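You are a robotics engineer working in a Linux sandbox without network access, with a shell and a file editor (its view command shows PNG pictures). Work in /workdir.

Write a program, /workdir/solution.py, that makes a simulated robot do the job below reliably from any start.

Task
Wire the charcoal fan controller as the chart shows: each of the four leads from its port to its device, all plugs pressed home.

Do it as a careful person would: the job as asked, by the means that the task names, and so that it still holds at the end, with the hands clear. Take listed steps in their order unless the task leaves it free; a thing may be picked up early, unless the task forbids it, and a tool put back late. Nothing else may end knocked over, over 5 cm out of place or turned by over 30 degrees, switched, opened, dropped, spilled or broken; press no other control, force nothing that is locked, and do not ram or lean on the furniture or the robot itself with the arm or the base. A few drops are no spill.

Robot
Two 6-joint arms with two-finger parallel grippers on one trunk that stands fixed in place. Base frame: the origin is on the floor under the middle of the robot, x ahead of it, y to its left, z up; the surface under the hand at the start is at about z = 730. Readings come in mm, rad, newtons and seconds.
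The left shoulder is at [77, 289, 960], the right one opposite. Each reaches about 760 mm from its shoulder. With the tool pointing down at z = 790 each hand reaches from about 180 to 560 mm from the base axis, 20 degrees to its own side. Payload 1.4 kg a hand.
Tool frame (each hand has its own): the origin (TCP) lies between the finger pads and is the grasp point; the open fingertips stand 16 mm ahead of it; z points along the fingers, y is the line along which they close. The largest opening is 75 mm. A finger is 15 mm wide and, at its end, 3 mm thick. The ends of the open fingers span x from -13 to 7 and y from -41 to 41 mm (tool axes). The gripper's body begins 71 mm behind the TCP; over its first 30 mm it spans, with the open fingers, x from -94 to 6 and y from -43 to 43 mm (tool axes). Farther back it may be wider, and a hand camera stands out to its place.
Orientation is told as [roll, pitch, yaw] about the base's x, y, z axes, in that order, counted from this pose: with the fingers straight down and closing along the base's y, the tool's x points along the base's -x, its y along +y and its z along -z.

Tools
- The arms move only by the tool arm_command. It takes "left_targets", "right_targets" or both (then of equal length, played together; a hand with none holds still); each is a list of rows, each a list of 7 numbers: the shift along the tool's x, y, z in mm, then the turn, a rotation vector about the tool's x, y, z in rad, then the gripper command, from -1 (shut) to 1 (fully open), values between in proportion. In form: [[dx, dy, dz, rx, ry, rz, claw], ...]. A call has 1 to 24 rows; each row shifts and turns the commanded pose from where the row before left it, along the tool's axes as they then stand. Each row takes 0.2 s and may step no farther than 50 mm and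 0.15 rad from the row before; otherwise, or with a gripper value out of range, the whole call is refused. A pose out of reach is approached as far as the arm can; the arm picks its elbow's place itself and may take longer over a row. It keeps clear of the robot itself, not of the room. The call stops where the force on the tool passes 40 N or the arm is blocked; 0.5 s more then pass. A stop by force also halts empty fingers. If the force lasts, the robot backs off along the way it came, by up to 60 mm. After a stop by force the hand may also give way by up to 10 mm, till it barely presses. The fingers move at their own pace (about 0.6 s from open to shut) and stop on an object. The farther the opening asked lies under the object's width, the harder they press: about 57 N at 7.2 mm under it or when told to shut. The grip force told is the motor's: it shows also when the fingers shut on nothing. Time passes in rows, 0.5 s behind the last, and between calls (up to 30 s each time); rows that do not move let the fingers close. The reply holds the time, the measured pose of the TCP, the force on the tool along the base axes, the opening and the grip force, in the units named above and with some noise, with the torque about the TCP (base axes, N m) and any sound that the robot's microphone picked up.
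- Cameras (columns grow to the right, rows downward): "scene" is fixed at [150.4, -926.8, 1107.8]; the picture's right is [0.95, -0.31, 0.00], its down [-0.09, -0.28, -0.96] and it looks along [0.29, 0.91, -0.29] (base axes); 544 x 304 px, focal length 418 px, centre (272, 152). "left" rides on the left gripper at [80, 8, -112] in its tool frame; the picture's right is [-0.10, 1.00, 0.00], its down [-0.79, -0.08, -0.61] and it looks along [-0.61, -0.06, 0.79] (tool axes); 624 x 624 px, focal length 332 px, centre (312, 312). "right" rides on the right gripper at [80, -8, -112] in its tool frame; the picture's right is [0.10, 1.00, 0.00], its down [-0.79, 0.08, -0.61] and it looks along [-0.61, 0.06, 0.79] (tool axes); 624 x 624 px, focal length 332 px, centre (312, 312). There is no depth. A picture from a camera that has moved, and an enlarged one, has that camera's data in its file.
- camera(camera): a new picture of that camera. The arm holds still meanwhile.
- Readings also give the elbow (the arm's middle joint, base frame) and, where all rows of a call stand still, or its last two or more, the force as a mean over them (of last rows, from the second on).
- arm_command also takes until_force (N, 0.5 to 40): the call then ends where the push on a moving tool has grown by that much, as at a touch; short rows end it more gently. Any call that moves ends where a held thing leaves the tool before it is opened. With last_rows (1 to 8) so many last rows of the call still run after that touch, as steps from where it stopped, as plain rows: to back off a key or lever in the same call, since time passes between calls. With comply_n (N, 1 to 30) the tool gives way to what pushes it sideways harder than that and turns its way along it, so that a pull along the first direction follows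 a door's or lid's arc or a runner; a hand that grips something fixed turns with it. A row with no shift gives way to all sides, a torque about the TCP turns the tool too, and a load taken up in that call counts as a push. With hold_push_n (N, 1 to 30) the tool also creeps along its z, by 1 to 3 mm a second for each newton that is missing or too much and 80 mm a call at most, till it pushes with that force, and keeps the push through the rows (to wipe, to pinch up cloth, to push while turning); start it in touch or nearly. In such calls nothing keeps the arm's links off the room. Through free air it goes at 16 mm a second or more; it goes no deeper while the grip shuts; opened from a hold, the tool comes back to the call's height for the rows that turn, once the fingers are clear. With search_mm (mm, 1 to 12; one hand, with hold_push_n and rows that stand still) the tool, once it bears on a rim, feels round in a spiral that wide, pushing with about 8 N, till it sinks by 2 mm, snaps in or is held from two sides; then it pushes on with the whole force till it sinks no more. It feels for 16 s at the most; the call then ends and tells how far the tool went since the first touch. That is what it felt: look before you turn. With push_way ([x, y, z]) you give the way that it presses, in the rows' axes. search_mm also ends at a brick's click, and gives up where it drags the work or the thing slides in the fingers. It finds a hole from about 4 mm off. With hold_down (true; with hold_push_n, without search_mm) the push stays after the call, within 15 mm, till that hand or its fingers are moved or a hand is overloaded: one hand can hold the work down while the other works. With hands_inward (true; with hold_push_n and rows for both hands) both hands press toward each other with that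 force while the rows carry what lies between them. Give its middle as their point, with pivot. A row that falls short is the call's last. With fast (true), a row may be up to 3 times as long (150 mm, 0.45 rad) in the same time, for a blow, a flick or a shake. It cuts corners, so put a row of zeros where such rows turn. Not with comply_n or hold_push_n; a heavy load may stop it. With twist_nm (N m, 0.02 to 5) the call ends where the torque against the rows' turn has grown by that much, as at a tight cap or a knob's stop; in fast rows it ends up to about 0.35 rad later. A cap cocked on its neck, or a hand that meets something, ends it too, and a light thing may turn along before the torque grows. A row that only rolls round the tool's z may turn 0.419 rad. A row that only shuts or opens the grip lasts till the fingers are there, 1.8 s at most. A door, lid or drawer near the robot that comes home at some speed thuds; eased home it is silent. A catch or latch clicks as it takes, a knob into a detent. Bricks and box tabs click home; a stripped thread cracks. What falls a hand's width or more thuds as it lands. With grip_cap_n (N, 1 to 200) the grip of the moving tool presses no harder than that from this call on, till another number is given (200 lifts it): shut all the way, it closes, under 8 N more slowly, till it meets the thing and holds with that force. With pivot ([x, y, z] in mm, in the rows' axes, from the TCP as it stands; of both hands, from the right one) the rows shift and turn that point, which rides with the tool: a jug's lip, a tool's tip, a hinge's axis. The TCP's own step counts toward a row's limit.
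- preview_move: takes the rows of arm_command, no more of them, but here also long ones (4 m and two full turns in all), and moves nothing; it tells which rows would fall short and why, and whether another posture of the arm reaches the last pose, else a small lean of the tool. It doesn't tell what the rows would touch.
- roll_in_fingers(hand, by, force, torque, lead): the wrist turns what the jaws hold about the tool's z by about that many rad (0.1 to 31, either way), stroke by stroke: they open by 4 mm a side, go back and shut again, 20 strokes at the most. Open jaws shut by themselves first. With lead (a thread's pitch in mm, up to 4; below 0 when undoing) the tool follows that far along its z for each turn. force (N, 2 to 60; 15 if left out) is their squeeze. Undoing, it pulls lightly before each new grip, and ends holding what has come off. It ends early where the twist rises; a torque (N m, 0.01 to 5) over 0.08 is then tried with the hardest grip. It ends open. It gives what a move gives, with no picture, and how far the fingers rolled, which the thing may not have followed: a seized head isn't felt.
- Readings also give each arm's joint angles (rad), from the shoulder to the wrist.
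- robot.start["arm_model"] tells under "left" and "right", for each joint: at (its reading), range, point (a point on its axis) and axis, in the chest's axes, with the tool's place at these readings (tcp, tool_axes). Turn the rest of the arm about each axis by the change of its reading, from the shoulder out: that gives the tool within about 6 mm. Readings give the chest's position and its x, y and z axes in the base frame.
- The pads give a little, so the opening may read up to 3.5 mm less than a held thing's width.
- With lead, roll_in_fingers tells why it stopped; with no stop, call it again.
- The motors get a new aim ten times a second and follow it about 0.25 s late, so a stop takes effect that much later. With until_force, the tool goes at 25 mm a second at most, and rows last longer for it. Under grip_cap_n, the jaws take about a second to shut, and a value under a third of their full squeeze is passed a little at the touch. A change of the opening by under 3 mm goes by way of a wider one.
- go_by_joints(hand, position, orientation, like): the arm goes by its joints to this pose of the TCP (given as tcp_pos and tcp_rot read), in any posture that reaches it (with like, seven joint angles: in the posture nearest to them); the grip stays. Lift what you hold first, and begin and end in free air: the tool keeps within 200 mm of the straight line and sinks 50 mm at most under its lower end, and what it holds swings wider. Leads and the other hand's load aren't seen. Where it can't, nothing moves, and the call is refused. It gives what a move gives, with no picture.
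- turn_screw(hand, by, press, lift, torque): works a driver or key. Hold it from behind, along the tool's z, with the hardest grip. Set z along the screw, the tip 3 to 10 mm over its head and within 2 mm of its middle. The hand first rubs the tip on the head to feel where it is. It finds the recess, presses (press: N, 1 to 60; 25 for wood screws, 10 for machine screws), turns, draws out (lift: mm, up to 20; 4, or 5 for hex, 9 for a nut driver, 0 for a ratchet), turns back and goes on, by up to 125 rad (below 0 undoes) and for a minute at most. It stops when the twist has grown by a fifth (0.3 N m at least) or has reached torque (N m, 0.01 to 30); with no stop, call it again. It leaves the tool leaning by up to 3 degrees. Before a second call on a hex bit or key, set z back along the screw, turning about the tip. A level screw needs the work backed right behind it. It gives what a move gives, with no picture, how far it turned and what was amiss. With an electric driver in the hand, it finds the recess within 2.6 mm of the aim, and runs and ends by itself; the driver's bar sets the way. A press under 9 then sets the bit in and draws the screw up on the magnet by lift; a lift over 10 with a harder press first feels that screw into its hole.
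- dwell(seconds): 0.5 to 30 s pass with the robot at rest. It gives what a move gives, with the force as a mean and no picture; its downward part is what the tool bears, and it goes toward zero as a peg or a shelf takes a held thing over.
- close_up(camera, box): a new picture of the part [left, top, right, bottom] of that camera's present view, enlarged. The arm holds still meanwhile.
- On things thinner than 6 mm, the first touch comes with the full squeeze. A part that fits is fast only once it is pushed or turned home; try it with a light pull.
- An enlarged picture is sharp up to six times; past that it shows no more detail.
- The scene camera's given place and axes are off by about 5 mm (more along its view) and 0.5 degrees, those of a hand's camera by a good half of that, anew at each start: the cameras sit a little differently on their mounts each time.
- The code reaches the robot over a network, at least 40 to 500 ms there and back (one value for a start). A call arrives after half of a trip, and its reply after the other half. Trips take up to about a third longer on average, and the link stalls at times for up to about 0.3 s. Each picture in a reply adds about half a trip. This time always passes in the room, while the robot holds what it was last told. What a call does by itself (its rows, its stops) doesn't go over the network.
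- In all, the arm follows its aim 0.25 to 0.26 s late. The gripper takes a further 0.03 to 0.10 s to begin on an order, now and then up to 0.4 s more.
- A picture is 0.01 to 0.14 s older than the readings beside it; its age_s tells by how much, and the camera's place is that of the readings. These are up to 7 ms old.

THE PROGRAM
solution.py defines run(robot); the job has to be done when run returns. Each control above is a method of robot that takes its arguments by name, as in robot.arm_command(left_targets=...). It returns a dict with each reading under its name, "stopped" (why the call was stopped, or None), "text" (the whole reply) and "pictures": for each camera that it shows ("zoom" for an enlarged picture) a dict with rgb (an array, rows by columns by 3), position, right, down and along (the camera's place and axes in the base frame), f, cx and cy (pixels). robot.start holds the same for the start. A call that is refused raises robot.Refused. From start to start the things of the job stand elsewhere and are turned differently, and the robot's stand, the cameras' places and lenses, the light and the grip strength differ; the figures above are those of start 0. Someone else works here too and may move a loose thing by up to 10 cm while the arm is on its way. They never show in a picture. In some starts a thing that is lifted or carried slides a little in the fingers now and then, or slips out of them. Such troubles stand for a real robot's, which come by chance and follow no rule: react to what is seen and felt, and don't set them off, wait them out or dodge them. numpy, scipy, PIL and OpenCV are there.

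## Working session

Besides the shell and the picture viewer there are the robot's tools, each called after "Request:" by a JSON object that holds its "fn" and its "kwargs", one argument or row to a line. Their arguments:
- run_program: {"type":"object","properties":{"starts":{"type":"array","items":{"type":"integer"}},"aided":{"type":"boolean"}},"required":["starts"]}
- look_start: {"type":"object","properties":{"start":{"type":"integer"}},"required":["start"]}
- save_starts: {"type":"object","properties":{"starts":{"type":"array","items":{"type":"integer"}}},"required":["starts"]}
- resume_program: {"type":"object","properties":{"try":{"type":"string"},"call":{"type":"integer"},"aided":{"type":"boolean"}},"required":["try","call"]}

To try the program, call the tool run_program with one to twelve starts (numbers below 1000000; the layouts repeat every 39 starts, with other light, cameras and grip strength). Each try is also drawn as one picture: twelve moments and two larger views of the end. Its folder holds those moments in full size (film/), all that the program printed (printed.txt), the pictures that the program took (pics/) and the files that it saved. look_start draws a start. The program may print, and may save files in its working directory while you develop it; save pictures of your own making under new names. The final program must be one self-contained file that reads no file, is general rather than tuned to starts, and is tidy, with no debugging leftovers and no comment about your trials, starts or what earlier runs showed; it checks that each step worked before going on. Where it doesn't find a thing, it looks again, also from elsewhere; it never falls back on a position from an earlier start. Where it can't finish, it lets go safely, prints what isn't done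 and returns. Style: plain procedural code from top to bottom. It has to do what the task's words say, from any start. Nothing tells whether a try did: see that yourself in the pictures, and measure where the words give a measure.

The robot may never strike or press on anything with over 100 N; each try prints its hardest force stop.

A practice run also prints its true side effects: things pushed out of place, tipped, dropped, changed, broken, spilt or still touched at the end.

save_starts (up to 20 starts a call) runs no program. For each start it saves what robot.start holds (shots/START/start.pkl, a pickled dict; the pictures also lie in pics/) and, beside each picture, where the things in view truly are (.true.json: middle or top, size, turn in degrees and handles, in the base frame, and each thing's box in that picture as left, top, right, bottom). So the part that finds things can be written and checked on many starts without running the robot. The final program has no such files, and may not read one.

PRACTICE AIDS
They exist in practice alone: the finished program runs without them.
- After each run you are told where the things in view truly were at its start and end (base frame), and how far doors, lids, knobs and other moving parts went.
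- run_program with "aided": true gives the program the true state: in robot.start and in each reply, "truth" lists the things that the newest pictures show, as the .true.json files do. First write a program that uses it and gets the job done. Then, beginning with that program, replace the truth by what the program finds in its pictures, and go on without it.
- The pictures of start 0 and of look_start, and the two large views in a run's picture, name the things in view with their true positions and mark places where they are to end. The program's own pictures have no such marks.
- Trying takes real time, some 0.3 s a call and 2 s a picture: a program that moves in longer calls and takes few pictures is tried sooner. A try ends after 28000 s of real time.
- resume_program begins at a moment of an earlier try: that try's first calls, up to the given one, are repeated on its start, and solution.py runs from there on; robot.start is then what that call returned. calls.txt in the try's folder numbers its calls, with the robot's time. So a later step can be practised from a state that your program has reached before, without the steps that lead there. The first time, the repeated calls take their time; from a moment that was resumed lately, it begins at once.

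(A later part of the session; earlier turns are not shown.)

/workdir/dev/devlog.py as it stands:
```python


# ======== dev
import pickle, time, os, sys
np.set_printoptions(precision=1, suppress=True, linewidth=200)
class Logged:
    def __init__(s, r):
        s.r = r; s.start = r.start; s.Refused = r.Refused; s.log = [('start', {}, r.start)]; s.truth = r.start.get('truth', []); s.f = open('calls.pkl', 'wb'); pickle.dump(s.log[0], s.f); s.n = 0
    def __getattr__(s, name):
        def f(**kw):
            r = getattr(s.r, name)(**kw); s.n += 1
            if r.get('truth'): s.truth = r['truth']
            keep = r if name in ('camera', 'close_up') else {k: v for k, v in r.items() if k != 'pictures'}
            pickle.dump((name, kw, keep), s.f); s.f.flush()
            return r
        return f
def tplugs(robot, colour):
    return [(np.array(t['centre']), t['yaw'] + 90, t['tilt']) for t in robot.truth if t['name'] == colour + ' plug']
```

```bash
cd /workdir && ls && wc -l src/* && cat build.sh && cat src/a_head.py src/b_kin.py
```

```text
__pycache__
build.sh
dev
pics
runs
shots
solution.py
src
start0
view
   44 src/a_head.py
  200 src/b_kin.py
   87 src/c_pic.py
  172 src/d_ring.py
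  198 src/e_plug.py
   48 src/f_bench.py
  195 src/g_pick.py
  150 src/h_plug.py
   65 src/i_job.py
 1159 total
#!/bin/bash
# build.sh [tail]  -> solution.py ; without a tail the note() lines are dropped
cd /workdir; cat src/*.py > dev/sol.py; echo -e "\n\ndef note(*a):\n    print(*a)" >> dev/sol.py
if [ -n "$1" ]; then cat src/*.py dev/devlog.py dev/$1.py > solution.py; else cat src/*.py | grep -v '^ *note(' > solution.py; fi
python -m py_compile solution.py
"""Wire the charcoal fan controller: every lead joins the port and the device of its own colour.

The arms first calibrate themselves on the coloured rings round the sockets. Each plug is then
picked up by its rear end, swivelled between the fingers against the controller's side so that its
pin can point down, guided into its socket by the hand camera and pressed home.
Lengths are in mm; poses are 4 x 4 matrices in the base frame.
"""
import itertools
from types import SimpleNamespace

import cv2
import numpy as np
from scipy.optimize import least_squares
from scipy.spatial.transform import Rotation

COLOURS = ("red", "black", "yellow", "blue")
JOINTS = [0, 1, 3, 4, 5, 6]
UP = np.array([0.0, 0.0, 1.0])
TOOL_DOWN = np.diag([-1.0, 1.0, -1.0])
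TABLE_Z, TRAVEL_HEIGHT = 730.0, 150.0

# The parts. Boxes are (near, far, right, left), counted from the row of ports or from the device's socket.
CONTROLLER_BOX, CONTROLLER_HEIGHT = (-27, 83, -83, 83), 36.0
DEVICE_BOXES = dict(red=[(-20, 46, -20, 20), (46, 146, -4, 4)], yellow=[(-20, 46, -20, 20), (46, 106, -4, 4)],
                    black=[(-28, 112, -44, 42)], blue=[(-18, 20, -22, 22), (12, 140, -52, 48)])
SOCKET_Z = TABLE_Z + CONTROLLER_HEIGHT
RING_RADII = (6.4, 10.55)
PLUG_RADIUS, BODY_LENGTH, BOOT_LENGTH, CABLE_RADIUS, LEAD_LENGTH = 6.27, 26.5, 9.5, 1.8, 530.0
PIN_LENGTH = dict(red=14.0, yellow=14.0, black=10.0, blue=10.0)

# The arms and hands.
MODEL_DOUBT = np.array([[8, 10, 12, 60, 60, 60],                    # joint offsets (mrad)
                        [2.5, 2.5, 2.5, 4, 4, 4],                   # camera mount (mm, mrad)
                        [30, 30, 30, 2, 2, 0.1]])                   # arm base (mm, mrad)
FRICTION_LAG = np.array([4.5, 13.0, 8.0, 6.0, 7.0, 7.0]) / 1000     # rad by which a joint trails its command
STIFFNESS = np.array([80, 80, 80, 10, 10, 10]) * 1000.0             # N mm per rad of each joint
FINGERTIP = np.array([6.5, 0.0, 16.0])                              # the corner that meets the table
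FINGER_HULLS = (                                                    # x, distance from the pad, z
    np.array([[5.5, 0, 15.7], [5.5, 3.3, 15.7], [-6.5, 0, 16.5], [7, 7.5, -5], [-20, 0, -2], [7, 0, -5]]),
    np.array([[7, 7.5, -5], [-20, 0, -2], [7, 0, -5], [7, 22, -46], [7, 25, -64], [7, 0, -64], [-75, 0, -60]]))


class Trouble(Exception):
    """A step did not work and has to be begun again."""


# ---------------------------------------------------------------- geometry

def unit(vector):
    return vector / np.linalg.norm(vector, axis=-1, keepdims=True)


def level(angle):
    """The level unit vector with this bearing in degrees."""
    return np.array([np.cos(np.radians(angle)), np.sin(np.radians(angle)), 0.0])


def bearing(vector):
    return np.degrees(np.arctan2(vector[1], vector[0]))


def wrap(angle):
    return (angle + 180) % 360 - 180


def turn(rotvec):
    return Rotation.from_rotvec(rotvec).as_matrix()


def frame(rotation, position):
    pose = np.zeros(np.shape(position)[:-1] + (4, 4))
    pose[..., :3, :3], pose[..., :3, 3], pose[..., 3, 3] = rotation, position, 1
    return pose


def apply(pose, points):
    return np.asarray(points, float) @ pose[:3, :3].T + pose[:3, 3]


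def shifted(pose, step):
    return frame(pose[:3, :3], pose[:3, 3] + step)


def difference(pose, origin):
    """Shift and rotation vector that lead from origin to pose, in base axes."""
    rotation = pose[..., :3, :3] @ np.swapaxes(origin[..., :3, :3], -1, -2)
    return np.concatenate([pose[..., :3, 3] - origin[..., :3, 3], Rotation.from_matrix(rotation).as_rotvec()], -1)


def tool_pose(place, yaw, tilt, roll=0.0, point=(0, 0, 0)):
    """The pose that has the tool's `point` at `place`; a positive tilt swings the fingers away from the camera."""
    rotation = Rotation.from_euler("ZYX", [yaw, -tilt, roll], degrees=True).as_matrix() @ TOOL_DOWN
    return frame(rotation, np.asarray(place, float) - rotation @ np.asarray(point, float))


# ---------------------------------------------------------------- arms

def make_arm(robot, name):
    model, start = robot.start["arm_model"][name], robot.start
    chest = frame(np.array(start["chest axes"]).T, start["chest position"])
    home = chest @ frame(Rotation.from_matrix(np.array(model["tool_axes"]).T).as_matrix(), model["tcp"])
    arm = SimpleNamespace(
        robot=robot, name=name, side=1 if name == "left" else -1, home=home,
        at=np.array(model["at"])[JOINTS], limits=np.array(model["range"])[JOINTS],
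        point=apply(chest, np.array(model["point"])[JOINTS]),
        axis=unit(np.array(model["axis"])[JOINTS] @ chest[:3, :3].T),
        base=np.eye(4), offset=np.zeros(6), bias=np.zeros(6), whites=[],
        opening=start[name + "_opening"], claw=1.0, reply=start, heard="")
    arm.q, arm.aim = arm.at.copy(), home
    arm.told_mount = np.linalg.inv(home) @ told_camera(start["pictures"][name])
    arm.mount, arm.f = arm.told_mount, start["pictures"][name]["f"]
    return arm


def forward(arm, q):
    pose = arm.home
    for k in range(5, -1, -1):
        rotation = turn(np.multiply.outer(q[..., k] - arm.at[k], arm.axis[k]))
        pose = frame(rotation, arm.point[k] - rotation @ arm.point[k]) @ pose
    return pose


def jacobian(arm, q):
    return difference(forward(arm, q + 1e-5 * np.eye(6)), forward(arm, q)).T / 1e-5


def inverse(arm, pose):
    """Joint angles for a pose, or None if it is out of reach."""
    q = arm.at.copy()
    for _ in range(25):
        step = np.linalg.solve(jacobian(arm, q), difference(pose, forward(arm, q)))
        q += step * min(1.0, 0.5 / (np.abs(step).max() + 1e-12))
        q[2] = max(q[2], 0.3)
        if np.abs(step).max() < 1e-6:
            return q
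    return None


def calibrated(arm, q):
    """Where the tool truly is at these joint readings."""
    return arm.base @ forward(arm, q + arm.offset)


def motor_angles(arm, pose):
    """The joint readings at which the tool is truly at this pose."""
    q = inverse(arm, np.linalg.inv(arm.base) @ pose)
    if q is None:
        raise Trouble("a pose is out of reach")
    return q - arm.offset


def reachable(arm, pose, margin=0.05):
    try:
        q = motor_angles(arm, pose)
    except Trouble:
        return False
    return bool(q[2] > 0.45 + 2 * margin and (q > arm.limits[:, 0] + margin).all()
                and (q < arm.limits[:, 1] - margin).all())


def drawn_in(arm, pose, most=90):
    """The pose, drawn toward the shoulder as little as is needed to reach it, or None."""
    inward = unit((arm.point[0] - pose[:3, 3]) * [1, 1, 0])
    return next((shifted(pose, inward * step) for step in range(0, most + 1, 15)
                 if reachable(arm, shifted(pose, inward * step))), None)


def where(arm):
    return calibrated(arm, arm.q)


def take_reply(arm, reply):
    rotation = Rotation.from_euler("xyz", reply[arm.name + "_tcp_rot"]).as_matrix() @ TOOL_DOWN
    q = inverse(arm, frame(rotation, reply[arm.name + "_tcp_pos"]))
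    arm.q = np.array(reply[arm.name + "_joint angles"])[JOINTS] if q is None else q
    arm.opening, arm.reply = reply[arm.name + "_opening"], reply
    arm.heard += str(reply.get("heard") or "")


def send(arm, aims, step=40.0, **options):
    """Run the motors' aim through these poses. Returns whether it got to the end without a stop."""
    rows, poses = [], [arm.aim]
    for aim in aims:
        gap = difference(aim, poses[-1])
        count = max(1, int(np.ceil(max(np.linalg.norm(gap[:3]) / step, np.linalg.norm(gap[3:]) / 0.13))))
        for _ in range(count):
            axes = poses[-1][:3, :3]
            rows.append([*(gap[:3] @ axes / count).tolist(), *(gap[3:] @ axes / count).tolist(), arm.claw])
            poses.append(frame(turn(gap[3:] / count) @ axes, poses[-1][:3, 3] + gap[:3] / count))
    for first in range(0, len(rows), 24):
        take_reply(arm, arm.robot.arm_command(**{arm.name + "_targets": rows[first:first + 24]}, **options))
        arm.aim = poses[min(first + 24, len(rows))]
        if arm.reply["stopped"]:
            arm.aim = forward(arm, arm.q)
            return False
    return True


def aim_for(arm, pose, force=(0, 0, 0), point=(0, 0, 0), lead=0.0):
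    """The motors' aim that holds the tool at this pose while its `point` pushes with this force."""
    q = motor_angles(arm, pose)
    wrench = np.r_[force, np.cross(pose[:3, :3] @ point, force)]
    return forward(arm, q + arm.bias + lead + jacobian(arm, q).T @ wrench / STIFFNESS)


def move(arm, *poses, **options):
    """Go through calibrated poses along straight lines."""
    if not send(arm, [aim_for(arm, pose) for pose in poses], **options):
        raise Trouble("the arm was stopped: " + arm.reply["stopped"])


def step_to(arm, pose, step=15.0, force=(0, 0, 0), point=(0, 0, 0)):
    """A short move that allows for the joints' friction. Returns what the moved joints still lack."""
    goal = motor_angles(arm, pose)
    gap = goal - arm.q
    send(arm, [aim_for(arm, pose, force, point, FRICTION_LAG * np.clip(gap / 0.002, -1, 1))], step)
    return (np.abs(gap) > 0.002) * (goal - arm.q)


def settle(arm, pose, tolerance=1.0, point=(0, 0, 0), tries=4):
    """Bring the tool's `point` to its place at this pose, in free air."""
    for _ in range(tries):
        arm.bias = arm.bias + 0.6 * step_to(arm, pose)
        if np.linalg.norm(apply(where(arm), point) - apply(pose, point)) < tolerance:
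            break


def claw_for(opening):
    return float(np.clip(opening / 37.5 - 1, -1, 1))


def set_grip(arm, opening, force=200):
    arm.claw = claw_for(opening)
    send(arm, [arm.aim], grip_cap_n=force)


def travel(arm, pose, step=40.0):
    """Go to a pose by way of a height that clears the equipment."""
    ends = [drawn_in(arm, shifted(end, UP * max(0, TABLE_Z + TRAVEL_HEIGHT - end[2, 3]))) for end in (where(arm), pose)]
    move(arm, *[end for end in ends if end is not None], pose, step=step)


def park(arm):
    travel(arm, tool_pose([290, arm.side * 400, 990], 0, 0))
```

```bash
cd /workdir && cat src/c_pic.py src/d_ring.py src/f_bench.py
```

```text
# ---------------------------------------------------------------- pictures

def told_camera(picture):
    axes = Rotation.from_matrix(np.array([picture["right"], picture["down"], picture["along"]]).T)
    return frame(axes.as_matrix(), picture["position"])


def shoot(arm, box=None):
    """A picture of the hand camera, or of a part of its view, with the calibrated poses of camera and tool."""
    if box is None:
        picture = arm.robot.camera(camera=arm.name)["pictures"][arm.name]
    else:
        picture = arm.robot.close_up(camera=arm.name, box=[int(edge) for edge in box])["pictures"]["zoom"]
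    q = inverse(arm, told_camera(picture) @ np.linalg.inv(arm.told_mount))
    view = SimpleNamespace(arm=arm, q=arm.q if q is None else q, opening=arm.opening, f=picture["f"],
                           rgb=picture["rgb"].astype(np.float32),
                           centre=np.array([picture["cx"], picture["cy"]]) - 0.5)
    place_view(view)
    return view


def place_view(view):
    view.tool = calibrated(view.arm, view.q)
    view.camera = view.tool @ view.arm.mount


def project(view, points):
    local = (np.asarray(points, float) - view.camera[:3, 3]) @ view.camera[:3, :3]
    return view.centre + view.f * local[..., :2] / np.maximum(local[..., 2:], 1.0)


def rays(view, pixels):
    flat = (np.asarray(pixels, float) - view.centre) / view.f
    return unit(np.concatenate([flat, np.ones_like(flat[..., :1])], -1) @ view.camera[:3, :3].T)


def at_height(view, pixels, height):
    ray = rays(view, pixels)
    return view.camera[:3, 3] + ray * (height - view.camera[2, 3]) / ray[..., 2:]


def sample(view, image, points):
    """The image's values at a two-dimensional array of points in space; zero outside the picture."""
    pixels = project(view, points).astype(np.float32)
    return cv2.remap(image, pixels[..., 0], pixels[..., 1], cv2.INTER_LINEAR)


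def clear_of_hand(view, margin=1.5):
    """1 where the picture shows the room, 0 where it shows the hand itself."""
    mask = np.ones(view.rgb.shape[:2], np.float32)
    hulls = [hull * [1, sign, 1] + [0, sign * view.opening / 2, 0] for hull in FINGER_HULLS for sign in (1, -1)]
    hulls.append(np.array([[x, y, z] for x in (8, -90) for y in (-150, 150) for z in (-58, -100)]))
    for hull in hulls:
        outline = cv2.convexHull(project(view, apply(view.tool, hull)).astype(np.float32))
        cv2.fillConvexPoly(mask, np.round(outline).astype(np.int32), 0)
    size = 2 * int(round(margin * view.f / 140)) + 1
    return cv2.erode(mask, np.ones((size, size), np.uint8))


def grid(low, high, height, pitch=1.0):
    x, y = np.meshgrid(np.arange(low[0], high[0], pitch), np.arange(low[1], high[1], pitch), indexing="ij")
    return np.stack([x, y, np.full_like(x, height)], -1)


def view_pose(target, yaw, tilt, roll, distance):
    """A pose from which the hand camera has the target in the part of its view that the fingers leave free."""
    return tool_pose(target, yaw, tilt, roll, point=np.array([80, 0, -112]) + distance * np.array([-0.33, 0, 0.94]))


def shoot_at(arm, place, span):
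    """An enlarged picture round a place, `span` pixels of the whole view wide."""
    camera = SimpleNamespace(camera=where(arm) @ arm.mount, f=arm.f, centre=np.array([312, 312]))
    corner = np.clip(project(camera, place) - span / 2, 0, 624 - span)
    return shoot(arm, [*corner, *(corner + span)])


def look_at(arm, target, distance, yaw):
    """Bring the hand camera to look at a place, as steeply as the arm's reach allows. Returns whether it could."""
    for tilt in (-10, 0, 10, 20, 30):
        pose = view_pose(target, yaw, tilt, 0, distance)
        pose = drawn_in(arm, pose, 90 if tilt == 30 else 15)
        if pose is not None and pose[0, 3] > 230:
            travel(arm, pose)
            return True
    return False


# ---------------------------------------------------------------- sockets and calibration

def band(inner, outer):
    span = np.arange(-np.ceil(outer) - 1, np.ceil(outer) + 2)
    radius = np.hypot(span[:, None], span)
    kernel = np.clip(radius - inner + 0.5, 0, 1) * np.clip(outer - radius + 0.5, 0, 1)
    return (kernel / kernel.sum()).astype(np.float32)


def name_colour(ring, ground):
    red, green, _ = ring / (ground + 1)
    if ring[2] > 1.25 * ring[0]:
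        return "blue"
    if green > 0.67:
        return "yellow"
    return "red" if red > 1.4 * green else "black"


def trace_ring(view, centre, roundness=0.0):
    """Fit a level ring to its two edges; `share` tells how much of them was found, `roundness` holds it in shape."""
    angles = np.linspace(0, 2 * np.pi, 48, endpoint=False)
    spokes = np.stack([np.cos(angles), np.sin(angles), 0 * angles], -1)
    radii, scale, each = np.arange(0, 16, 0.25), 1.0, np.arange(len(angles))
    terms = np.c_[np.tile(np.c_[spokes[:, :2], np.cos(2 * angles), np.sin(2 * angles)], (2, 1)),
                  np.repeat(np.eye(2), len(angles), 0)]
    shape = roundness * np.array([[0, 0, 1, 0, 0, 0], [0, 0, 0, 1, 0, 0], [0, 0, 0, 0, 1, -np.divide(*RING_RADII)]])
    for _ in range(3):
        polar = sample(view, view.rgb, centre + spokes[:, None] * radii[:, None] * scale)
        profile = np.median(polar, 0)
        colour, ground = profile[(radii > 7.6) & (radii < 9.4)].mean(0), profile[(radii > 12.5) & (radii < 14)].mean(0)
        slope = np.gradient(cv2.GaussianBlur(polar @ (colour - ground), (0, 0), sigmaX=2, sigmaY=0.1), axis=1)
        edges = []
        for rise, low, high in ((slope, 4.0, 8.5), (-slope, 8.5, 13.5)):
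            peak = np.where((radii > low) & (radii < high), rise, 0).argmax(1).clip(1, len(radii) - 2)
            before, at, after = rise[each, peak - 1], rise[each, peak], rise[each, peak + 1]
            edges.append(radii[peak] + 0.125 * np.clip((before - after) / (before - 2 * at + after - 1e-9), -2, 2))
        edges, weight = np.concatenate(edges) * scale, np.ones(2 * len(angles))
        for _ in range(6):
            fit = np.linalg.lstsq(np.r_[terms * weight[:, None], shape], np.r_[edges * weight, 0, 0, 0], rcond=None)[0]
            miss = edges - terms @ fit
            weight = 1 / (1 + (miss / 0.25) ** 2)
        centre = centre + [fit[0], fit[1], 0]
        scale = np.clip((fit[4] + fit[5]) / sum(RING_RADII), 0.7, 1.4)
    is_ring = abs(fit[4] / fit[5] - RING_RADII[0] / RING_RADII[1]) < 0.07
    return SimpleNamespace(centre=centre, scale=scale, colour=name_colour(colour, ground), ground=ground,
                           share=is_ring * np.mean(np.abs(miss) < 0.4))


def find_rings(view):
    """The socket rings in a picture, each as colour and pixel."""
    points = grid((150, -400), (680, 400), SOCKET_Z)
    image = np.log(sample(view, view.rgb, points) + 12)
    score = np.zeros(points.shape[:2], np.float32)
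    for scale in (0.87, 1.0, 1.15):
        inside, ring, outside = (cv2.filter2D(image, -1, band(a * scale, b * scale))
                                 for a, b in ((3.5, 5.2), (7.6, 9.8), (12.2, 13.8)))
        spread = np.maximum(cv2.filter2D(image ** 2, -1, band(7.6 * scale, 9.8 * scale)) - ring ** 2, 0).sum(-1)
        score = np.maximum(score, np.maximum(((ring - inside) * (ring - outside)).sum(-1), 0) / (spread + 0.004))
    score *= cv2.erode(sample(view, clear_of_hand(view), points), np.ones((23, 23), np.uint8))
    rings = []
    for point in points[(score > 5) & (score == cv2.dilate(score, np.ones((15, 15), np.uint8)))]:
        ring = trace_ring(view, point)
        if ring.share > 0.8:
            rings.append((ring.colour, project(view, ring.centre)))
            view.arm.whites.append(ring.ground)
    return rings


def sight_socket(view, place):
    """The socket near `place` as this close view shows it, its distance taken from the ring's size; or None."""
    starts = [place + [x, y, 0] for x in (0, -3, 3) for y in (0, -3, 3)]
    ring = max((trace_ring(view, start, 20.0) for start in starts), key=lambda ring: ring.share)
    eye = view.camera[:3, 3]
    centre = eye + (ring.centre - eye) / ring.scale
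    return centre if ring.share > 0.55 and np.linalg.norm(centre - place) < 9 else None


def group_rings(views):
    """Rough places of the sockets by (colour, end): the ports are the four in a row, the devices the others."""
    seen = [[(colour, at_height(view, pixel, SOCKET_Z)) for colour, pixel in view.rings] for view in views]
    rows = []
    for rings in seen:
        for row in itertools.product(*[[place for c, place in rings if c == colour] for colour in COLOURS]):
            spread = np.linalg.svd(row - np.mean(row, 0))[1]
            if spread[0] < 110 and spread[1] < 5:
                rows.append(row)
    if not rows:
        return {}
    sockets = {(colour, "port"): place for colour, place in zip(COLOURS, np.median(rows, 0))}
    for colour in COLOURS:
        places = np.array([place for rings in seen for c, place in rings
                           if c == colour and np.linalg.norm(place - sockets[colour, "port"]) > 75])
        if len(places):
            near = np.linalg.norm(places[:, None] - places, axis=-1) < 45
            if near.sum(1).max() >= 3:
                sockets[colour, "device"] = np.median(places[near[near.sum(1).argmax()]], 0)
    return sockets


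def adjust(arms, views, sockets, gate):
    """Fit joint offsets, camera mounts and the sockets' places to all rings seen within `gate` mm of a socket."""
    keys = list(sockets)
    ports = [k for k, key in enumerate(keys) if key[1] == "port"]
    sightings = np.array([(v, k, *(pixel - view.centre) / view.f) for v, view in enumerate(views)
                          for colour, pixel in view.rings for k, key in enumerate(keys) if key[0] == colour
                          and np.linalg.norm(at_height(view, pixel, sockets[key][2]) - sockets[key]) < gate])
    view_index, key_index = sightings[:, :2].astype(int).T
    own = [np.array([view.arm is arm for view in views]) for arm in arms]
    angles = np.array([view.q for view in views])

    def use(x):
        for arm, (offset, lens, base) in zip(arms, x[:36].reshape(2, 3, 6)):
            arm.offset = offset / 1000
            arm.mount = arm.told_mount @ frame(turn(lens[3:] / 1000), lens[:3])
            arm.base = frame(turn(base[3:] / 1000), base[:3] + arm.point[0] - turn(base[3:] / 1000) @ arm.point[0])
        return x[36:36 + 3 * len(keys)].reshape(-1, 3), x[36 + 3 * len(keys):].reshape(-1, 6)

    def misfit(x):
        places, play = use(x)
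        cameras, fingertips = np.zeros((len(views), 4, 4)), []
        for arm, mine in zip(arms, own):
            tools = calibrated(arm, angles[mine] + play[mine] / 1000)
            cameras[mine] = tools @ arm.mount
            fingertips.append((tools - forward(arm, angles[mine]))[:, :3, 3].mean(0))
        cameras = cameras[view_index]
        local = np.einsum("ni,nij->nj", places[key_index] - cameras[:, :3, 3], cameras[:, :3, :3])
        miss = (local[:, :2] / local[:, 2:] - sightings[:, 2:]).ravel() / 0.0004
        return np.r_[miss / (1 + (miss / 3) ** 2) ** 0.25, (x[:36].reshape(2, 3, 6) / MODEL_DOUBT).ravel(),
                     np.ravel(fingertips) / 5, play.ravel() / 2, np.diff(places[ports, 2]) / 0.05]

    guess = np.r_[np.zeros(36), np.ravel(list(sockets.values())), np.zeros(6 * len(views))]
    places, _ = use(least_squares(misfit, guess, max_nfev=40).x)
    for view in views:
        place_view(view)
    return dict(zip(keys, places))


def look_for_rings(arm, pose, views):
    pose = drawn_in(arm, pose)
    if pose is not None and pose[2, 3] > TABLE_Z + 110:
        move(arm, pose)
        views.append(shoot(arm))
        views[-1].rings = find_rings(views[-1])


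def calibrate(arms):
    """Look at the sockets from many sides. Corrects the arms' models and returns the sockets' places."""
    views, sockets = [], {}
    for ahead, aside in ((400, 30), (400, -30), (470, 110), (470, -110), (330, 110), (330, -110)):
        arm = arms[aside < 0]
        look_for_rings(arm, view_pose([ahead, aside, SOCKET_Z], -arm.side * 15, 12, 0, 340), views)
        sockets = group_rings(views)
        if sockets:
            break
        park(arm)
    else:
        raise Trouble("the controller was not found")
    middle = np.mean([sockets[colour, "port"] for colour in COLOURS], 0) + [80, 0, 0]
    for extra in (0, 50):
        for arm in sorted(arms, key=lambda other: other is not views[-1].arm):
            for aside, yaw, tilt, roll, distance in ((110, 0, 5, -10, 330), (70, -10, 25, 10, 290),
                                                     (90, 40, 25, -12, 300), (10, 85, 15, 10, 280),
                                                     (60, 85, 0, -10, 320), (0, 40, 5, 12, 320), (100, 15, 15, 0, 260)):
                look_for_rings(arm, view_pose(middle + [extra / 2, arm.side * aside, 0], -arm.side * yaw, tilt,
                                              arm.side * roll, distance + extra), views)
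            park(arm)
        sockets = group_rings(views)
        if len(sockets) == 8:
            return adjust(arms, views, adjust(arms, views, sockets, 50), 4)
    raise Trouble("not all sockets were found")


# ---------------------------------------------------------------- the equipment as obstacles

def make_bench(sockets):
    """The equipment's frame: its origin on the table under the row of ports, x toward the devices."""
    ports = np.array([sockets[colour, "port"] for colour in COLOURS])
    ahead = unit(np.cross(ports[0] - ports[3], UP))
    ahead *= np.sign((sockets["red", "device"] - ports[0]) @ ahead)
    pose = frame(np.array([ahead, np.cross(UP, ahead), UP]).T, ports.mean(0) - UP * CONTROLLER_HEIGHT)
    return SimpleNamespace(sockets=sockets, pose=pose, ahead=ahead, left=pose[:3, 1], table=pose[2, 3], seated=set())


def on_bench(bench, points):
    return apply(np.linalg.inv(bench.pose), points)


def hand_points(opening):
    """Points that fill the fingers and the space between them, the gripper's body and the camera."""
    points = [[x, y, z] for x in np.linspace(-94, 6, 7) for y in np.linspace(-43, 43, 7) for z in (-71, -101)]
    points += [[x, y, z] for x in (55, 80, 105) for y in (-30, -10, 10, 30) for z in (-95, -115, -135)]
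    for z in np.r_[16.5:-20:-5, -25:-65:-8]:
        far = np.interp(z, [-62, -3, 16.5], [-76, -20, -6.5])
        half = opening / 2 + np.interp(z, [-62, -46, -3, 16.5], [25, 22, 7.5, 3.3])
        points += [[x, y, z] for x in np.linspace(far, 7, 5) for y in np.linspace(-half, half, 7)]
    return np.array(points)


def hand_fits(arm, bench, pose, opening, margin=5.0, controller=True):
    """Whether the arm reaches this pose with the hand clear of the boxes, the seated plugs and the robot's bases."""
    solids = [(*CONTROLLER_BOX, CONTROLLER_HEIGHT)] if controller else []
    for (colour, end), socket in bench.sockets.items():
        x, y, top = on_bench(bench, socket)
        if end == "device":
            solids += [(x + near, x + far, y + right, y + left, top) for near, far, right, left in DEVICE_BOXES[colour]]
        if (colour, end) in bench.seated:
            solids.append((x - 7, x + 7, y - 7, y + 7, top + BODY_LENGTH + BOOT_LENGTH + 12))
    points = apply(pose, hand_points(opening))
    x, y, z = on_bench(bench, points).T[..., None]
    near, far, right, left, top = np.array(solids).T
    gaps = np.maximum([np.maximum(near - x, x - far), np.maximum(right - y, y - left), z - top], 0)
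    from_base = np.hypot(points[:, 0] - arm.point[0, 0], np.abs(points[:, 1]) - abs(arm.point[0, 1]))
    return bool(np.linalg.norm(gaps, axis=0).min() > margin and from_base.min() > 100 and points[:, 0].min() > 90
                and reachable(arm, pose, 0.08))


def azimuth(arm, place):
    return bearing(place - arm.point[0])
```

```bash
cd /workdir && cat src/e_plug.py src/g_pick.py
```

```text
# ---------------------------------------------------------------- seeing plugs and cables

def colour_map(view, colour):
    """How much each pixel looks like a lead of this colour, from 0 to 1."""
    rgb = (cv2.GaussianBlur(view.rgb, (0, 0), 0.6 if view.f < 600 else 1.2) + 2) / np.median(view.arm.whites, 0)
    red, green, blue = np.moveaxis(rgb / rgb.sum(-1, keepdims=True), -1, 0)
    if colour == "red":
        likeness = np.minimum(0.33 - green, red - 0.40) / 0.13
    elif colour == "yellow":
        likeness = np.minimum((green - blue - 0.13) / 0.15, (green - 0.335) / 0.04)
    elif colour == "blue":
        likeness = (blue - red) / 0.25
    else:
        likeness = np.minimum((0.58 - rgb[..., 0]) / 0.28, (0.15 - np.abs(red - blue)) / 0.09)
    return np.clip(likeness, 0, 1).astype(np.float32)


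def outline(eye, rear, axis):
    """Points on the silhouettes of plugs, and the outward normals there. `rear` is the middle of the body's back."""
    rear, axis = rear[..., None, :], axis[..., None, :]
    sight = unit(rear + axis * BODY_LENGTH / 2 - eye)
    across = unit(np.cross(axis, sight))
    onward = np.cross(sight, across)
    facing = (axis * sight).sum(-1, keepdims=True)
    rim = np.cross(across, axis) * np.sign((np.cross(across, axis) * onward).sum(-1, keepdims=True))
    points, normals = [], []
    for sign in (1, -1):
        for stations, radii in ((np.linspace(2.5, BODY_LENGTH - 1, 12), np.full(12, PLUG_RADIUS)),
                                (np.linspace(-8.5, -4.5, 4), np.linspace(2.9, 3.4, 4))):
            points.append(rear + axis * stations[:, None] + sign * across * radii[:, None])
            normals.append(sign * across + 0 * points[-1])
        for station, radius, way, angles in ((BODY_LENGTH, PLUG_RADIUS - 0.1, 1, np.radians([20, 32, 44, 55, 65, 80])),
                                             (0.0, 5.3, -1, np.radians([22, 35])),
                                             (-BOOT_LENGTH, 2.75, -1, np.radians([30, 38]))):
            cos, sin = np.cos(angles)[:, None], np.sin(angles)[:, None]
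            points.append(rear + axis * station + radius * (sign * across * cos + way * rim * sin))
            normals.append(unit(sign * across * cos * np.abs(facing) + way * onward * sin))
    return np.concatenate(points, -2), np.concatenate(normals, -2)


def outline_scores(view, likeness, clear, rears, axes, reach):
    """For each proposed plug, how well its silhouette parts the colour from the rest, up to 1."""
    scores = []
    for first in range(0, len(rears), 8000):
        points, normals = outline(view.camera[:3, 3], rears[first:first + 8000], axes[first:first + 8000])
        inner, outer = points - normals * reach, points + normals * reach
        weight = sample(view, clear, inner) * sample(view, clear, outer)
        step = sample(view, likeness, inner) - sample(view, likeness, outer)
        scores.append((step * weight).sum(1) / np.maximum(weight.sum(1), 0.7 * weight.shape[1]))
    return np.concatenate(scores)


def find_plugs(view, colour, table, low, high):
    """Plugs of a colour that lie on the table, each as score, rear and axis."""
    likeness, clear = colour_map(view, colour), clear_of_hand(view)
    points = grid(low, high, table + PLUG_RADIUS, 1.5)
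    depth = 1.5 * cv2.distanceTransform((sample(view, likeness * clear, points) > 0.5).astype(np.uint8), cv2.DIST_L2, 5)
    widest = cv2.dilate(depth, np.ones((5, 5), np.uint8))
    middles = points[(depth > 4.4) & (depth > widest - 1.6) & (cv2.dilate(depth, np.ones((13, 13), np.uint8)) < 13)]
    if not len(middles):
        return []
    axes = np.tile([level(angle) for angle in range(0, 360, 8)], (len(middles), 1))
    rears = np.repeat(middles, 45, 0) - axes * BODY_LENGTH / 2
    scores, plugs = outline_scores(view, likeness, clear, rears, axes, 1.9), []
    while scores.max() > 0.35:
        best = scores.argmax()
        plugs.append(SimpleNamespace(colour=colour, score=scores[best], rear=rears[best], axis=axes[best]))
        scores[np.repeat(np.linalg.norm(middles - middles[best // 45], axis=1) < 11, 45)] = 0
    return plugs


def fit_plug(view, likeness, clear, plug, doubts):
    """Fit a plug's silhouette to the edges in a close view. `doubts` maps rear and axis to weighted prior errors."""
    eye, rear, axis = view.camera[:3, 3], plug.rear, plug.axis
    sideways = np.linalg.svd(axis[None])[2][1:]
    rgb = cv2.GaussianBlur(view.rgb, (0, 0), 1.0)

    def placed(x):
        return plug.rear + x[:3], unit(plug.axis + x[3:] @ sideways / 20)

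    x = np.zeros(5)
    for reach in (2.2, 1.2, 0.6):
        points, normals = outline(eye, rear, axis)
        steps = np.arange(-reach - 0.5, reach + 0.5, 0.05)
        line = points[:, None] + normals[:, None] * steps[:, None]
        like = sample(view, likeness, line)
        slope = np.linalg.norm(np.gradient(cv2.blur(sample(view, rgb, line), (3, 1)), axis=1), axis=-1)[:, 10:-10]
        drop = np.clip(like[:, :-20] - like[:, 20:], 0, 1) * sample(view, clear, line)[:, 20:]
        peak, each = (slope * drop).argmax(1), np.arange(len(points))
        near = np.abs(np.arange(slope.shape[1]) - peak[:, None]) <= 4
        shift = (near * slope ** 3 * steps[10:-10]).sum(1) / ((near * slope ** 3).sum(1) + 1e-9)
        edges, found = unit(points + normals * shift[:, None] - eye), drop[each, peak] > 0.35

        def gaps(x):
            model = outline(eye, *placed(x))[0] - eye
            return ((edges * np.linalg.norm(model, axis=1, keepdims=True) - model) * normals).sum(1) * found

        def misfit(x):
            miss = gaps(x) / (0.15 * reach)
            return np.r_[miss / np.sqrt(1 + (miss / 2.5) ** 2), doubts(*placed(x))]

        x = least_squares(misfit, x, diff_step=None, x_scale=1.0, max_nfev=30).x
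        rear, axis = placed(x)
    visible = sample(view, clear, (points + normals * 0.5)[None])[0] > 0.5
    score = (found & (np.abs(gaps(x)) < 0.35)).sum() / max(visible.sum(), 0.5 * len(points))
    return SimpleNamespace(colour=plug.colour, rear=rear, axis=axis, score=score)


def sight_lying(view, plug, table):
    """The plug that lies near this one, measured in a close view, or None."""
    seen = find_plugs(view, plug.colour, table, plug.rear[:2] - 45, plug.rear[:2] + 45)
    seen = [other for other in seen if other.score > 0.5]
    if not seen:
        return None
    best = max(seen, key=lambda other: other.score - np.linalg.norm(other.rear - plug.rear) / 80)
    fitted = fit_plug(view, colour_map(view, plug.colour), clear_of_hand(view), best,
                      lambda rear, axis: [(rear[2] - table - PLUG_RADIUS) / 0.7, axis[2] / 0.02])
    return fitted if fitted.score > 0.55 else None


def sight_held(view, held, spread):
    """The plug between the fingers, in the tool's frame, or None. It is sought within `spread` degrees of `held`."""
    likeness, clear = colour_map(view, held.colour), clear_of_hand(view, 0.0)
    tries = np.array(list(itertools.product(np.arange(-6, 6.1, 1.5), (-1, 0, 1), (-3, 0, 3),
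                                            np.radians(np.arange(-spread, spread + 1, 3)))))
    rears = apply(view.tool, held.rear + tries[:, :3])
    axes = turn(tries[:, 3:] * [0, 1, 0]) @ held.axis @ view.tool[:3, :3].T
    scores = outline_scores(view, likeness, clear, rears, axes, 1.0)
    best = (scores - 0.002 * (tries[:, :3] ** 2).sum(1)).argmax()
    to_tool = np.linalg.inv(view.tool)

    def doubts(rear, axis):
        return np.r_[(apply(to_tool, rear) - held.rear) / [4, 0.7, 4], axis @ view.tool[:3, 1] / 0.03]

    plug = fit_plug(view, likeness, clear, SimpleNamespace(colour=held.colour, rear=rears[best], axis=axes[best]), doubts)
    plug.rear, plug.axis = apply(to_tool, plug.rear), plug.axis @ view.tool[:3, :3]
    return plug if plug.score > 0.55 else None


def middle_of(plug):
    return plug.rear + plug.axis * BODY_LENGTH / 2


def tip_of(plug):
    return plug.rear + plug.axis * (BODY_LENGTH + PIN_LENGTH[plug.colour])


def bare_table(view, points):
    """Which of these points show nothing but the table's wood, which is taken to fill most of them."""
    rgb = sample(view, cv2.GaussianBlur(view.rgb, (0, 0), 0.7 if view.f < 600 else 1.5), points) + 3
    seen = sample(view, clear_of_hand(view), points) > 0.5
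    light, tint = rgb.sum(-1), rgb / rgb.sum(-1, keepdims=True)
    warm = seen & (tint[..., 0] > tint[..., 2] + 0.08)
    if not warm.any():
        return warm
    return seen & (np.linalg.norm(tint - np.median(tint[warm], 0), axis=-1) < 0.06) & (light > 0.4 * np.median(light[warm]))


def disc(diameter):
    return cv2.getStructuringElement(cv2.MORPH_ELLIPSE, (diameter, diameter))


def finger_room(view, plug):
    """How far from the plug's axis the nearest other thing lies at the place where the fingers are to close."""
    along, aside = np.meshgrid(np.arange(-60, 60, 0.75), np.arange(-60, 60, 0.75))
    points = plug.rear - 2 * UP + along[..., None] * plug.axis + aside[..., None] * np.cross(UP, plug.axis)
    taken = cv2.morphologyEx((~bare_table(view, points)).astype(np.uint8), cv2.MORPH_OPEN, disc(3)) > 0
    return np.abs(aside[taken & (along > -8) & (along < 14) & (np.abs(aside) > 10)]).min(initial=60)


def map_cable(view, colour, table, centre, start=None):
    """A plan of the table round `centre`: its points, this colour's cable, the distance to everything else,
    and the length of cable from the point `start`."""
    points = grid(centre[:2] - 330, centre[:2] + 330, table + CABLE_RADIUS, 1.5)
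    own = (sample(view, colour_map(view, colour) * clear_of_hand(view), points) > 0.35).astype(np.uint8)
    cable = own & (1 - cv2.dilate(cv2.morphologyEx(own, cv2.MORPH_OPEN, disc(7)), disc(5)))
    lead = cv2.dilate(own & (1 - cv2.dilate(cv2.morphologyEx(own, cv2.MORPH_OPEN, disc(15)), disc(9))), disc(5))
    taken = cv2.morphologyEx((~bare_table(view, points)).astype(np.uint8) & (1 - lead), cv2.MORPH_OPEN, np.ones((2, 2)))
    length = np.full(own.shape, np.inf)
    if start is not None:
        track, reached = cv2.dilate(lead, disc(3)), (np.linalg.norm(points - start, axis=-1) < 9).astype(np.uint8)
        for count in range(200):
            length[(reached > 0) & np.isinf(length)] = 9 + 1.5 * count
            reached = cv2.dilate(reached, disc(3) if count % 2 else np.ones((3, 3))) & track
    return SimpleNamespace(points=points, cable=cable > 0, length=length,
                           room=1.5 * cv2.distanceTransform(1 - taken, cv2.DIST_L2, 5))


def cable_piece(plan, place):
    """Middle and direction of the cable round a place, or None where it is not one straight strand."""
    near = plan.points[plan.cable]
    near = near[np.linalg.norm(near - place, axis=1) < 14]
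    if len(near) < 15:
        return None
    _, spread, axes = np.linalg.svd((near - near.mean(0)) / np.sqrt(len(near)), full_matrices=False)
    return (near.mean(0), axes[0]) if spread[0] > 6 and spread[1] < 2.2 else None


# ---------------------------------------------------------------- taking a plug from the table

def grip_point(tilt, radius):
    """Where in the tool the axis of a lying plug or cable belongs when the fingertips touch the table."""
    x = 1.5 if radius == PLUG_RADIUS else 4.5
    return np.array([x, 0, 16 - (radius - (6.5 - x) * np.sin(np.radians(tilt))) / np.cos(np.radians(tilt))])


def grasp_pose(place, axis, tilt, radius=PLUG_RADIUS):
    return tool_pose(place, bearing(axis), tilt, point=grip_point(tilt, radius))


def grasp_tilt(arm, bench, place, axis, tilts, radius=PLUG_RADIUS):
    """The first of these tilts at which the hand can grasp a thing that lies here, or None.
    Places beyond the devices are left alone, because the chart stands there."""
    if on_bench(bench, place)[0] > 268 or abs(wrap(bearing(axis) - azimuth(arm, place))) > 110:
        return None
    for tilt in tilts:
        pose = grasp_pose(place, axis, tilt, radius)
        if hand_fits(arm, bench, pose, 22) and reachable(arm, shifted(pose, UP * 70), 0.08):
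            return tilt
    return None


def touch_down(arm, pose):
    """Lower the fingertips on to the table at this pose and leave them resting there."""
    move(arm, shifted(pose, UP * 15), step=20)
    settle(arm, shifted(pose, UP * 5), 1.5, tries=3)
    for depth in (5, 10, 15):
        step_to(arm, shifted(pose, -UP * depth), 6)
        if where(arm)[2, 3] > pose[2, 3] - depth + 3:
            break
    send(arm, [aim_for(arm, where(arm), -UP * 0.5, FINGERTIP)])


def survey(arm, bench, colour):
    """Look over the table for free plugs of this colour. Returns them, each with its view, and all views taken."""
    views = []
    for ahead, aside, yaw in ((200, 300, 0), (30, 280, 0), (170, 90, -45), (-30, 60, -60), (330, 280, -20), (150, -150, -50)):
        target = apply(bench.pose, [ahead, arm.side * aside, 0])
        if not look_at(arm, target, 370, bearing(bench.ahead) + arm.side * yaw):
            continue
        view = shoot(arm)
        views.append(view)
        behind = [at_height(view, project(view, bench.sockets[colour, end] + UP * height), bench.table + PLUG_RADIUS)
                  for end in ("port", "device") for height in ((0, 15, 30) if (colour, end) in bench.seated else (0,))]
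        plugs = [plug for plug in find_plugs(view, colour, bench.table, target[:2] - 330, target[:2] + 330)
                 if plug.score > 0.6 and np.linalg.norm(behind - plug.rear, axis=1).min() > 30]
        plugs = [plug for k, plug in enumerate(plugs)
                 if all(np.linalg.norm(middle_of(plug) - middle_of(other)) > 22 for other in plugs[:k])]
        note("survey", colour, [(round(float(p.score), 2), on_bench(bench, p.rear)[:2], round(bearing(p.axis))) for p in plugs])
        for plug in plugs:
            plug.view = view
            plug.plan = map_cable(view, colour, bench.table, target, plug.rear - plug.axis * BOOT_LENGTH)
        plugs = [plug for plug in plugs if (plug.plan.cable & (plug.plan.length < 60)).sum() > 20]
        if plugs:
            return plugs[:2], views
    return [], views


def pick(arm, bench, plug, tilts):
    """Take a lying plug by its rear end. Returns it in the tool's frame, or None if the fingers have no room."""
    tilt = grasp_tilt(arm, bench, plug.rear, plug.axis, tilts)
    if tilt is None:
        return None
    arm.claw = claw_for(30)
    travel(arm, shifted(grasp_pose(plug.rear, plug.axis, tilt), UP * 70))
    view = shoot_at(arm, plug.rear, 220)
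    plug = sight_lying(view, plug, bench.table)
    if plug is None:
        note("not seen")
        return None
    room, tilt = finger_room(view, plug), grasp_tilt(arm, bench, plug.rear, plug.axis, tilts)
    note("room", room, "tilt", tilt, on_bench(bench, plug.rear))
    if room < 14 or tilt is None:
        return None
    opening = min(30, 2 * room - 8)
    arm.claw = claw_for(opening if hand_fits(arm, bench, grasp_pose(plug.rear, plug.axis, tilt), opening) else 22)
    for _ in range(4):
        touch_down(arm, grasp_pose(plug.rear, plug.axis, tilt))
        view = shoot_at(arm, plug.rear, 130)
        plug = sight_lying(view, plug, apply(view.tool, FINGERTIP)[2]) or plug
        rear = apply(np.linalg.inv(view.tool), plug.rear)
        miss = rear - grip_point(tilt, PLUG_RADIUS)
        note("down", miss, round(plug.score, 2), round(apply(view.tool, FINGERTIP)[2] - bench.table, 1))
        if abs(miss[0]) < 1.8 and abs(miss[1]) < 3.5:
            break
    set_grip(arm, 0, 10)
    if not 10 < arm.opening < 13:
        raise Trouble("the fingers did not close on the plug")
    move(arm, shifted(where(arm), UP * 20), step=10)
    set_grip(arm, 0)
    return SimpleNamespace(colour=plug.colour, rear=rear * [1, 0, 1], source=plug.rear,
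                           axis=unit(plug.axis @ view.tool[:3, :3] * [1, 0, 1]))


def free_spot(arm, bench, plan, colour, behind, tilts):
    """The roomiest place on this arm's side to which a plug can be drawn by its cable, held `behind` mm from it."""
    anchors = [bench.sockets[key] for key in bench.seated if key[0] == colour]
    spots = []
    for ahead, aside in itertools.product(range(60, 221, 40), range(170, 421, 25)):
        spot = apply(bench.pose, [ahead, arm.side * aside, PLUG_RADIUS])
        cells = np.round(([spot + bench.ahead * step for step in range(-30, 60, 10)] - plan.points[0, 0])[:, :2] / 1.5)
        room = plan.room[tuple(np.clip(cells, 0, np.array(plan.room.shape) - 1).astype(int).T)].min()
        strain = sum(max(0, np.linalg.norm(spot - bench.ahead * behind - anchor) + behind + 130 - LEAD_LENGTH)
                     for anchor in anchors)
        spots.append((min(room, 45) - strain - abs(ahead - 150) / 15 - abs(aside - 290) / 15, spot))
    for _, spot in sorted(spots, key=lambda entry: -entry[0]):
        if all(grasp_tilt(arm, bench, spot + bench.ahead * step, bench.ahead, tilts) is not None for step in (25, -behind)):
            return spot
    raise Trouble("there is no free place on the table")


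def cable_grasps(arm, bench, plan, costs):
    """Places where the cable can be pinched, cheapest first, each as place, direction, tilt and length from the plug."""
    usable = plan.cable & (plan.room > 12) & np.isfinite(costs)
    order, tried = np.argsort(costs[usable]), np.zeros((0, 3))
    for point, length in zip(plan.points[usable][order], plan.length[usable][order]):
        if (np.linalg.norm(tried - point, axis=1) < 10).any():
            continue
        tried, piece = np.r_[tried, [point]], cable_piece(plan, point)
        if piece:
            place, axis = piece[0], piece[1] * np.sign(piece[1] @ (point - arm.point[0]))
            tilt = grasp_tilt(arm, bench, place, axis, (10, 20, 30), CABLE_RADIUS)
            if tilt is not None:
                yield place, axis, tilt, length


def fetch(arm, bench, colour, plan, costs, tilts):
    """Pinch the cable and draw its plug to a free place within reach. Returns whether a cable was pinched."""
    for place, axis, tilt, behind in itertools.islice(cable_grasps(arm, bench, plan, costs), 3):
        behind = behind if np.isfinite(behind) else 120.0
        spot = free_spot(arm, bench, plan, colour, behind, tilts)
        note("fetch", on_bench(bench, place), round(bearing(axis)), tilt, behind, "to", on_bench(bench, spot))
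        arm.claw = claw_for(22)
        travel(arm, shifted(grasp_pose(place, axis, tilt, CABLE_RADIUS), UP * 60))
        close = map_cable(shoot_at(arm, place, 220), colour, bench.table, place)
        strand = close.points[close.cable]
        gaps = np.linalg.norm(strand - place, axis=1)
        piece = cable_piece(close, strand[gaps.argmin()]) if gaps.min(initial=99) < 20 else None
        if piece is None:
            continue
        pose = grasp_pose(piece[0], piece[1] * np.sign(piece[1] @ axis), tilt, CABLE_RADIUS)
        if not hand_fits(arm, bench, pose, 22, 2):
            continue
        touch_down(arm, pose)
        set_grip(arm, 0, 20)
        note("pinched", arm.opening)
        if not 1.2 < arm.opening < 5:
            set_grip(arm, 22)
            continue
        end = tool_pose(spot - bench.ahead * behind + UP * 18, bearing(bench.ahead), 20, point=FINGERTIP)
        lifted, turning = shifted(where(arm), UP * 25), drawn_in(arm, shifted(end, bench.ahead * 110), 120)
        between = [shifted(lifted, (turning - lifted)[:3, 3] * part) for part in np.linspace(0, 1, 8)]
        move(arm, lifted, step=12)
        if all(hand_fits(arm, bench, pose, 4) for pose in between):
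            move(arm, turning, step=20)
        else:
            travel(arm, turning, 20)
        move(arm, end, shifted(end, -UP * 15), step=15)
        set_grip(arm, 22)
        move(arm, shifted(end, UP * 50), step=20)
        return True
    return False


def take_plug(arm, bench, colour, tilts, shift_first):
    """Find a free plug of this colour and take it, drawing it into the open first if it cannot be taken as it lies."""
    for attempt in range(5):
        plugs, views = survey(arm, bench, colour)
        plugs.sort(key=lambda plug: -min(finger_room(plug.view, plug), 22) + abs(on_bench(bench, plug.rear)[1]) / 100)
        if attempt or not shift_first:
            for plug in plugs:
                held = pick(arm, bench, plug, tilts)
                if held:
                    return held
        if any(fetch(arm, bench, colour, plug.plan, np.abs(plug.plan.length - 45 - 20 * attempt)
                     - 2 * np.minimum(plug.plan.room, 20), tilts) for plug in plugs):
            continue
        middle = apply(bench.pose, [100, arm.side * 250, 0])
        for view in views:
            plan = map_cable(view, colour, bench.table, middle)
            distances = np.linalg.norm(plan.points - bench.sockets[colour, "device"], axis=-1)
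            if fetch(arm, bench, colour, plan, np.abs(distances - 330 + 50 * attempt), tilts):
                break
    raise Trouble("no plug could be taken")


def put_down(arm, bench, held):
    """Set a held plug back on the table where it was taken."""
    pose = tool_pose(held.source, azimuth(arm, held.source), 25, point=held.rear)
    lowest = apply(pose, [FINGERTIP, tip_of(held)])[:, 2].min()
    travel(arm, drawn_in(arm, shifted(pose, UP * (bench.table + 8 - lowest))), 25)
```

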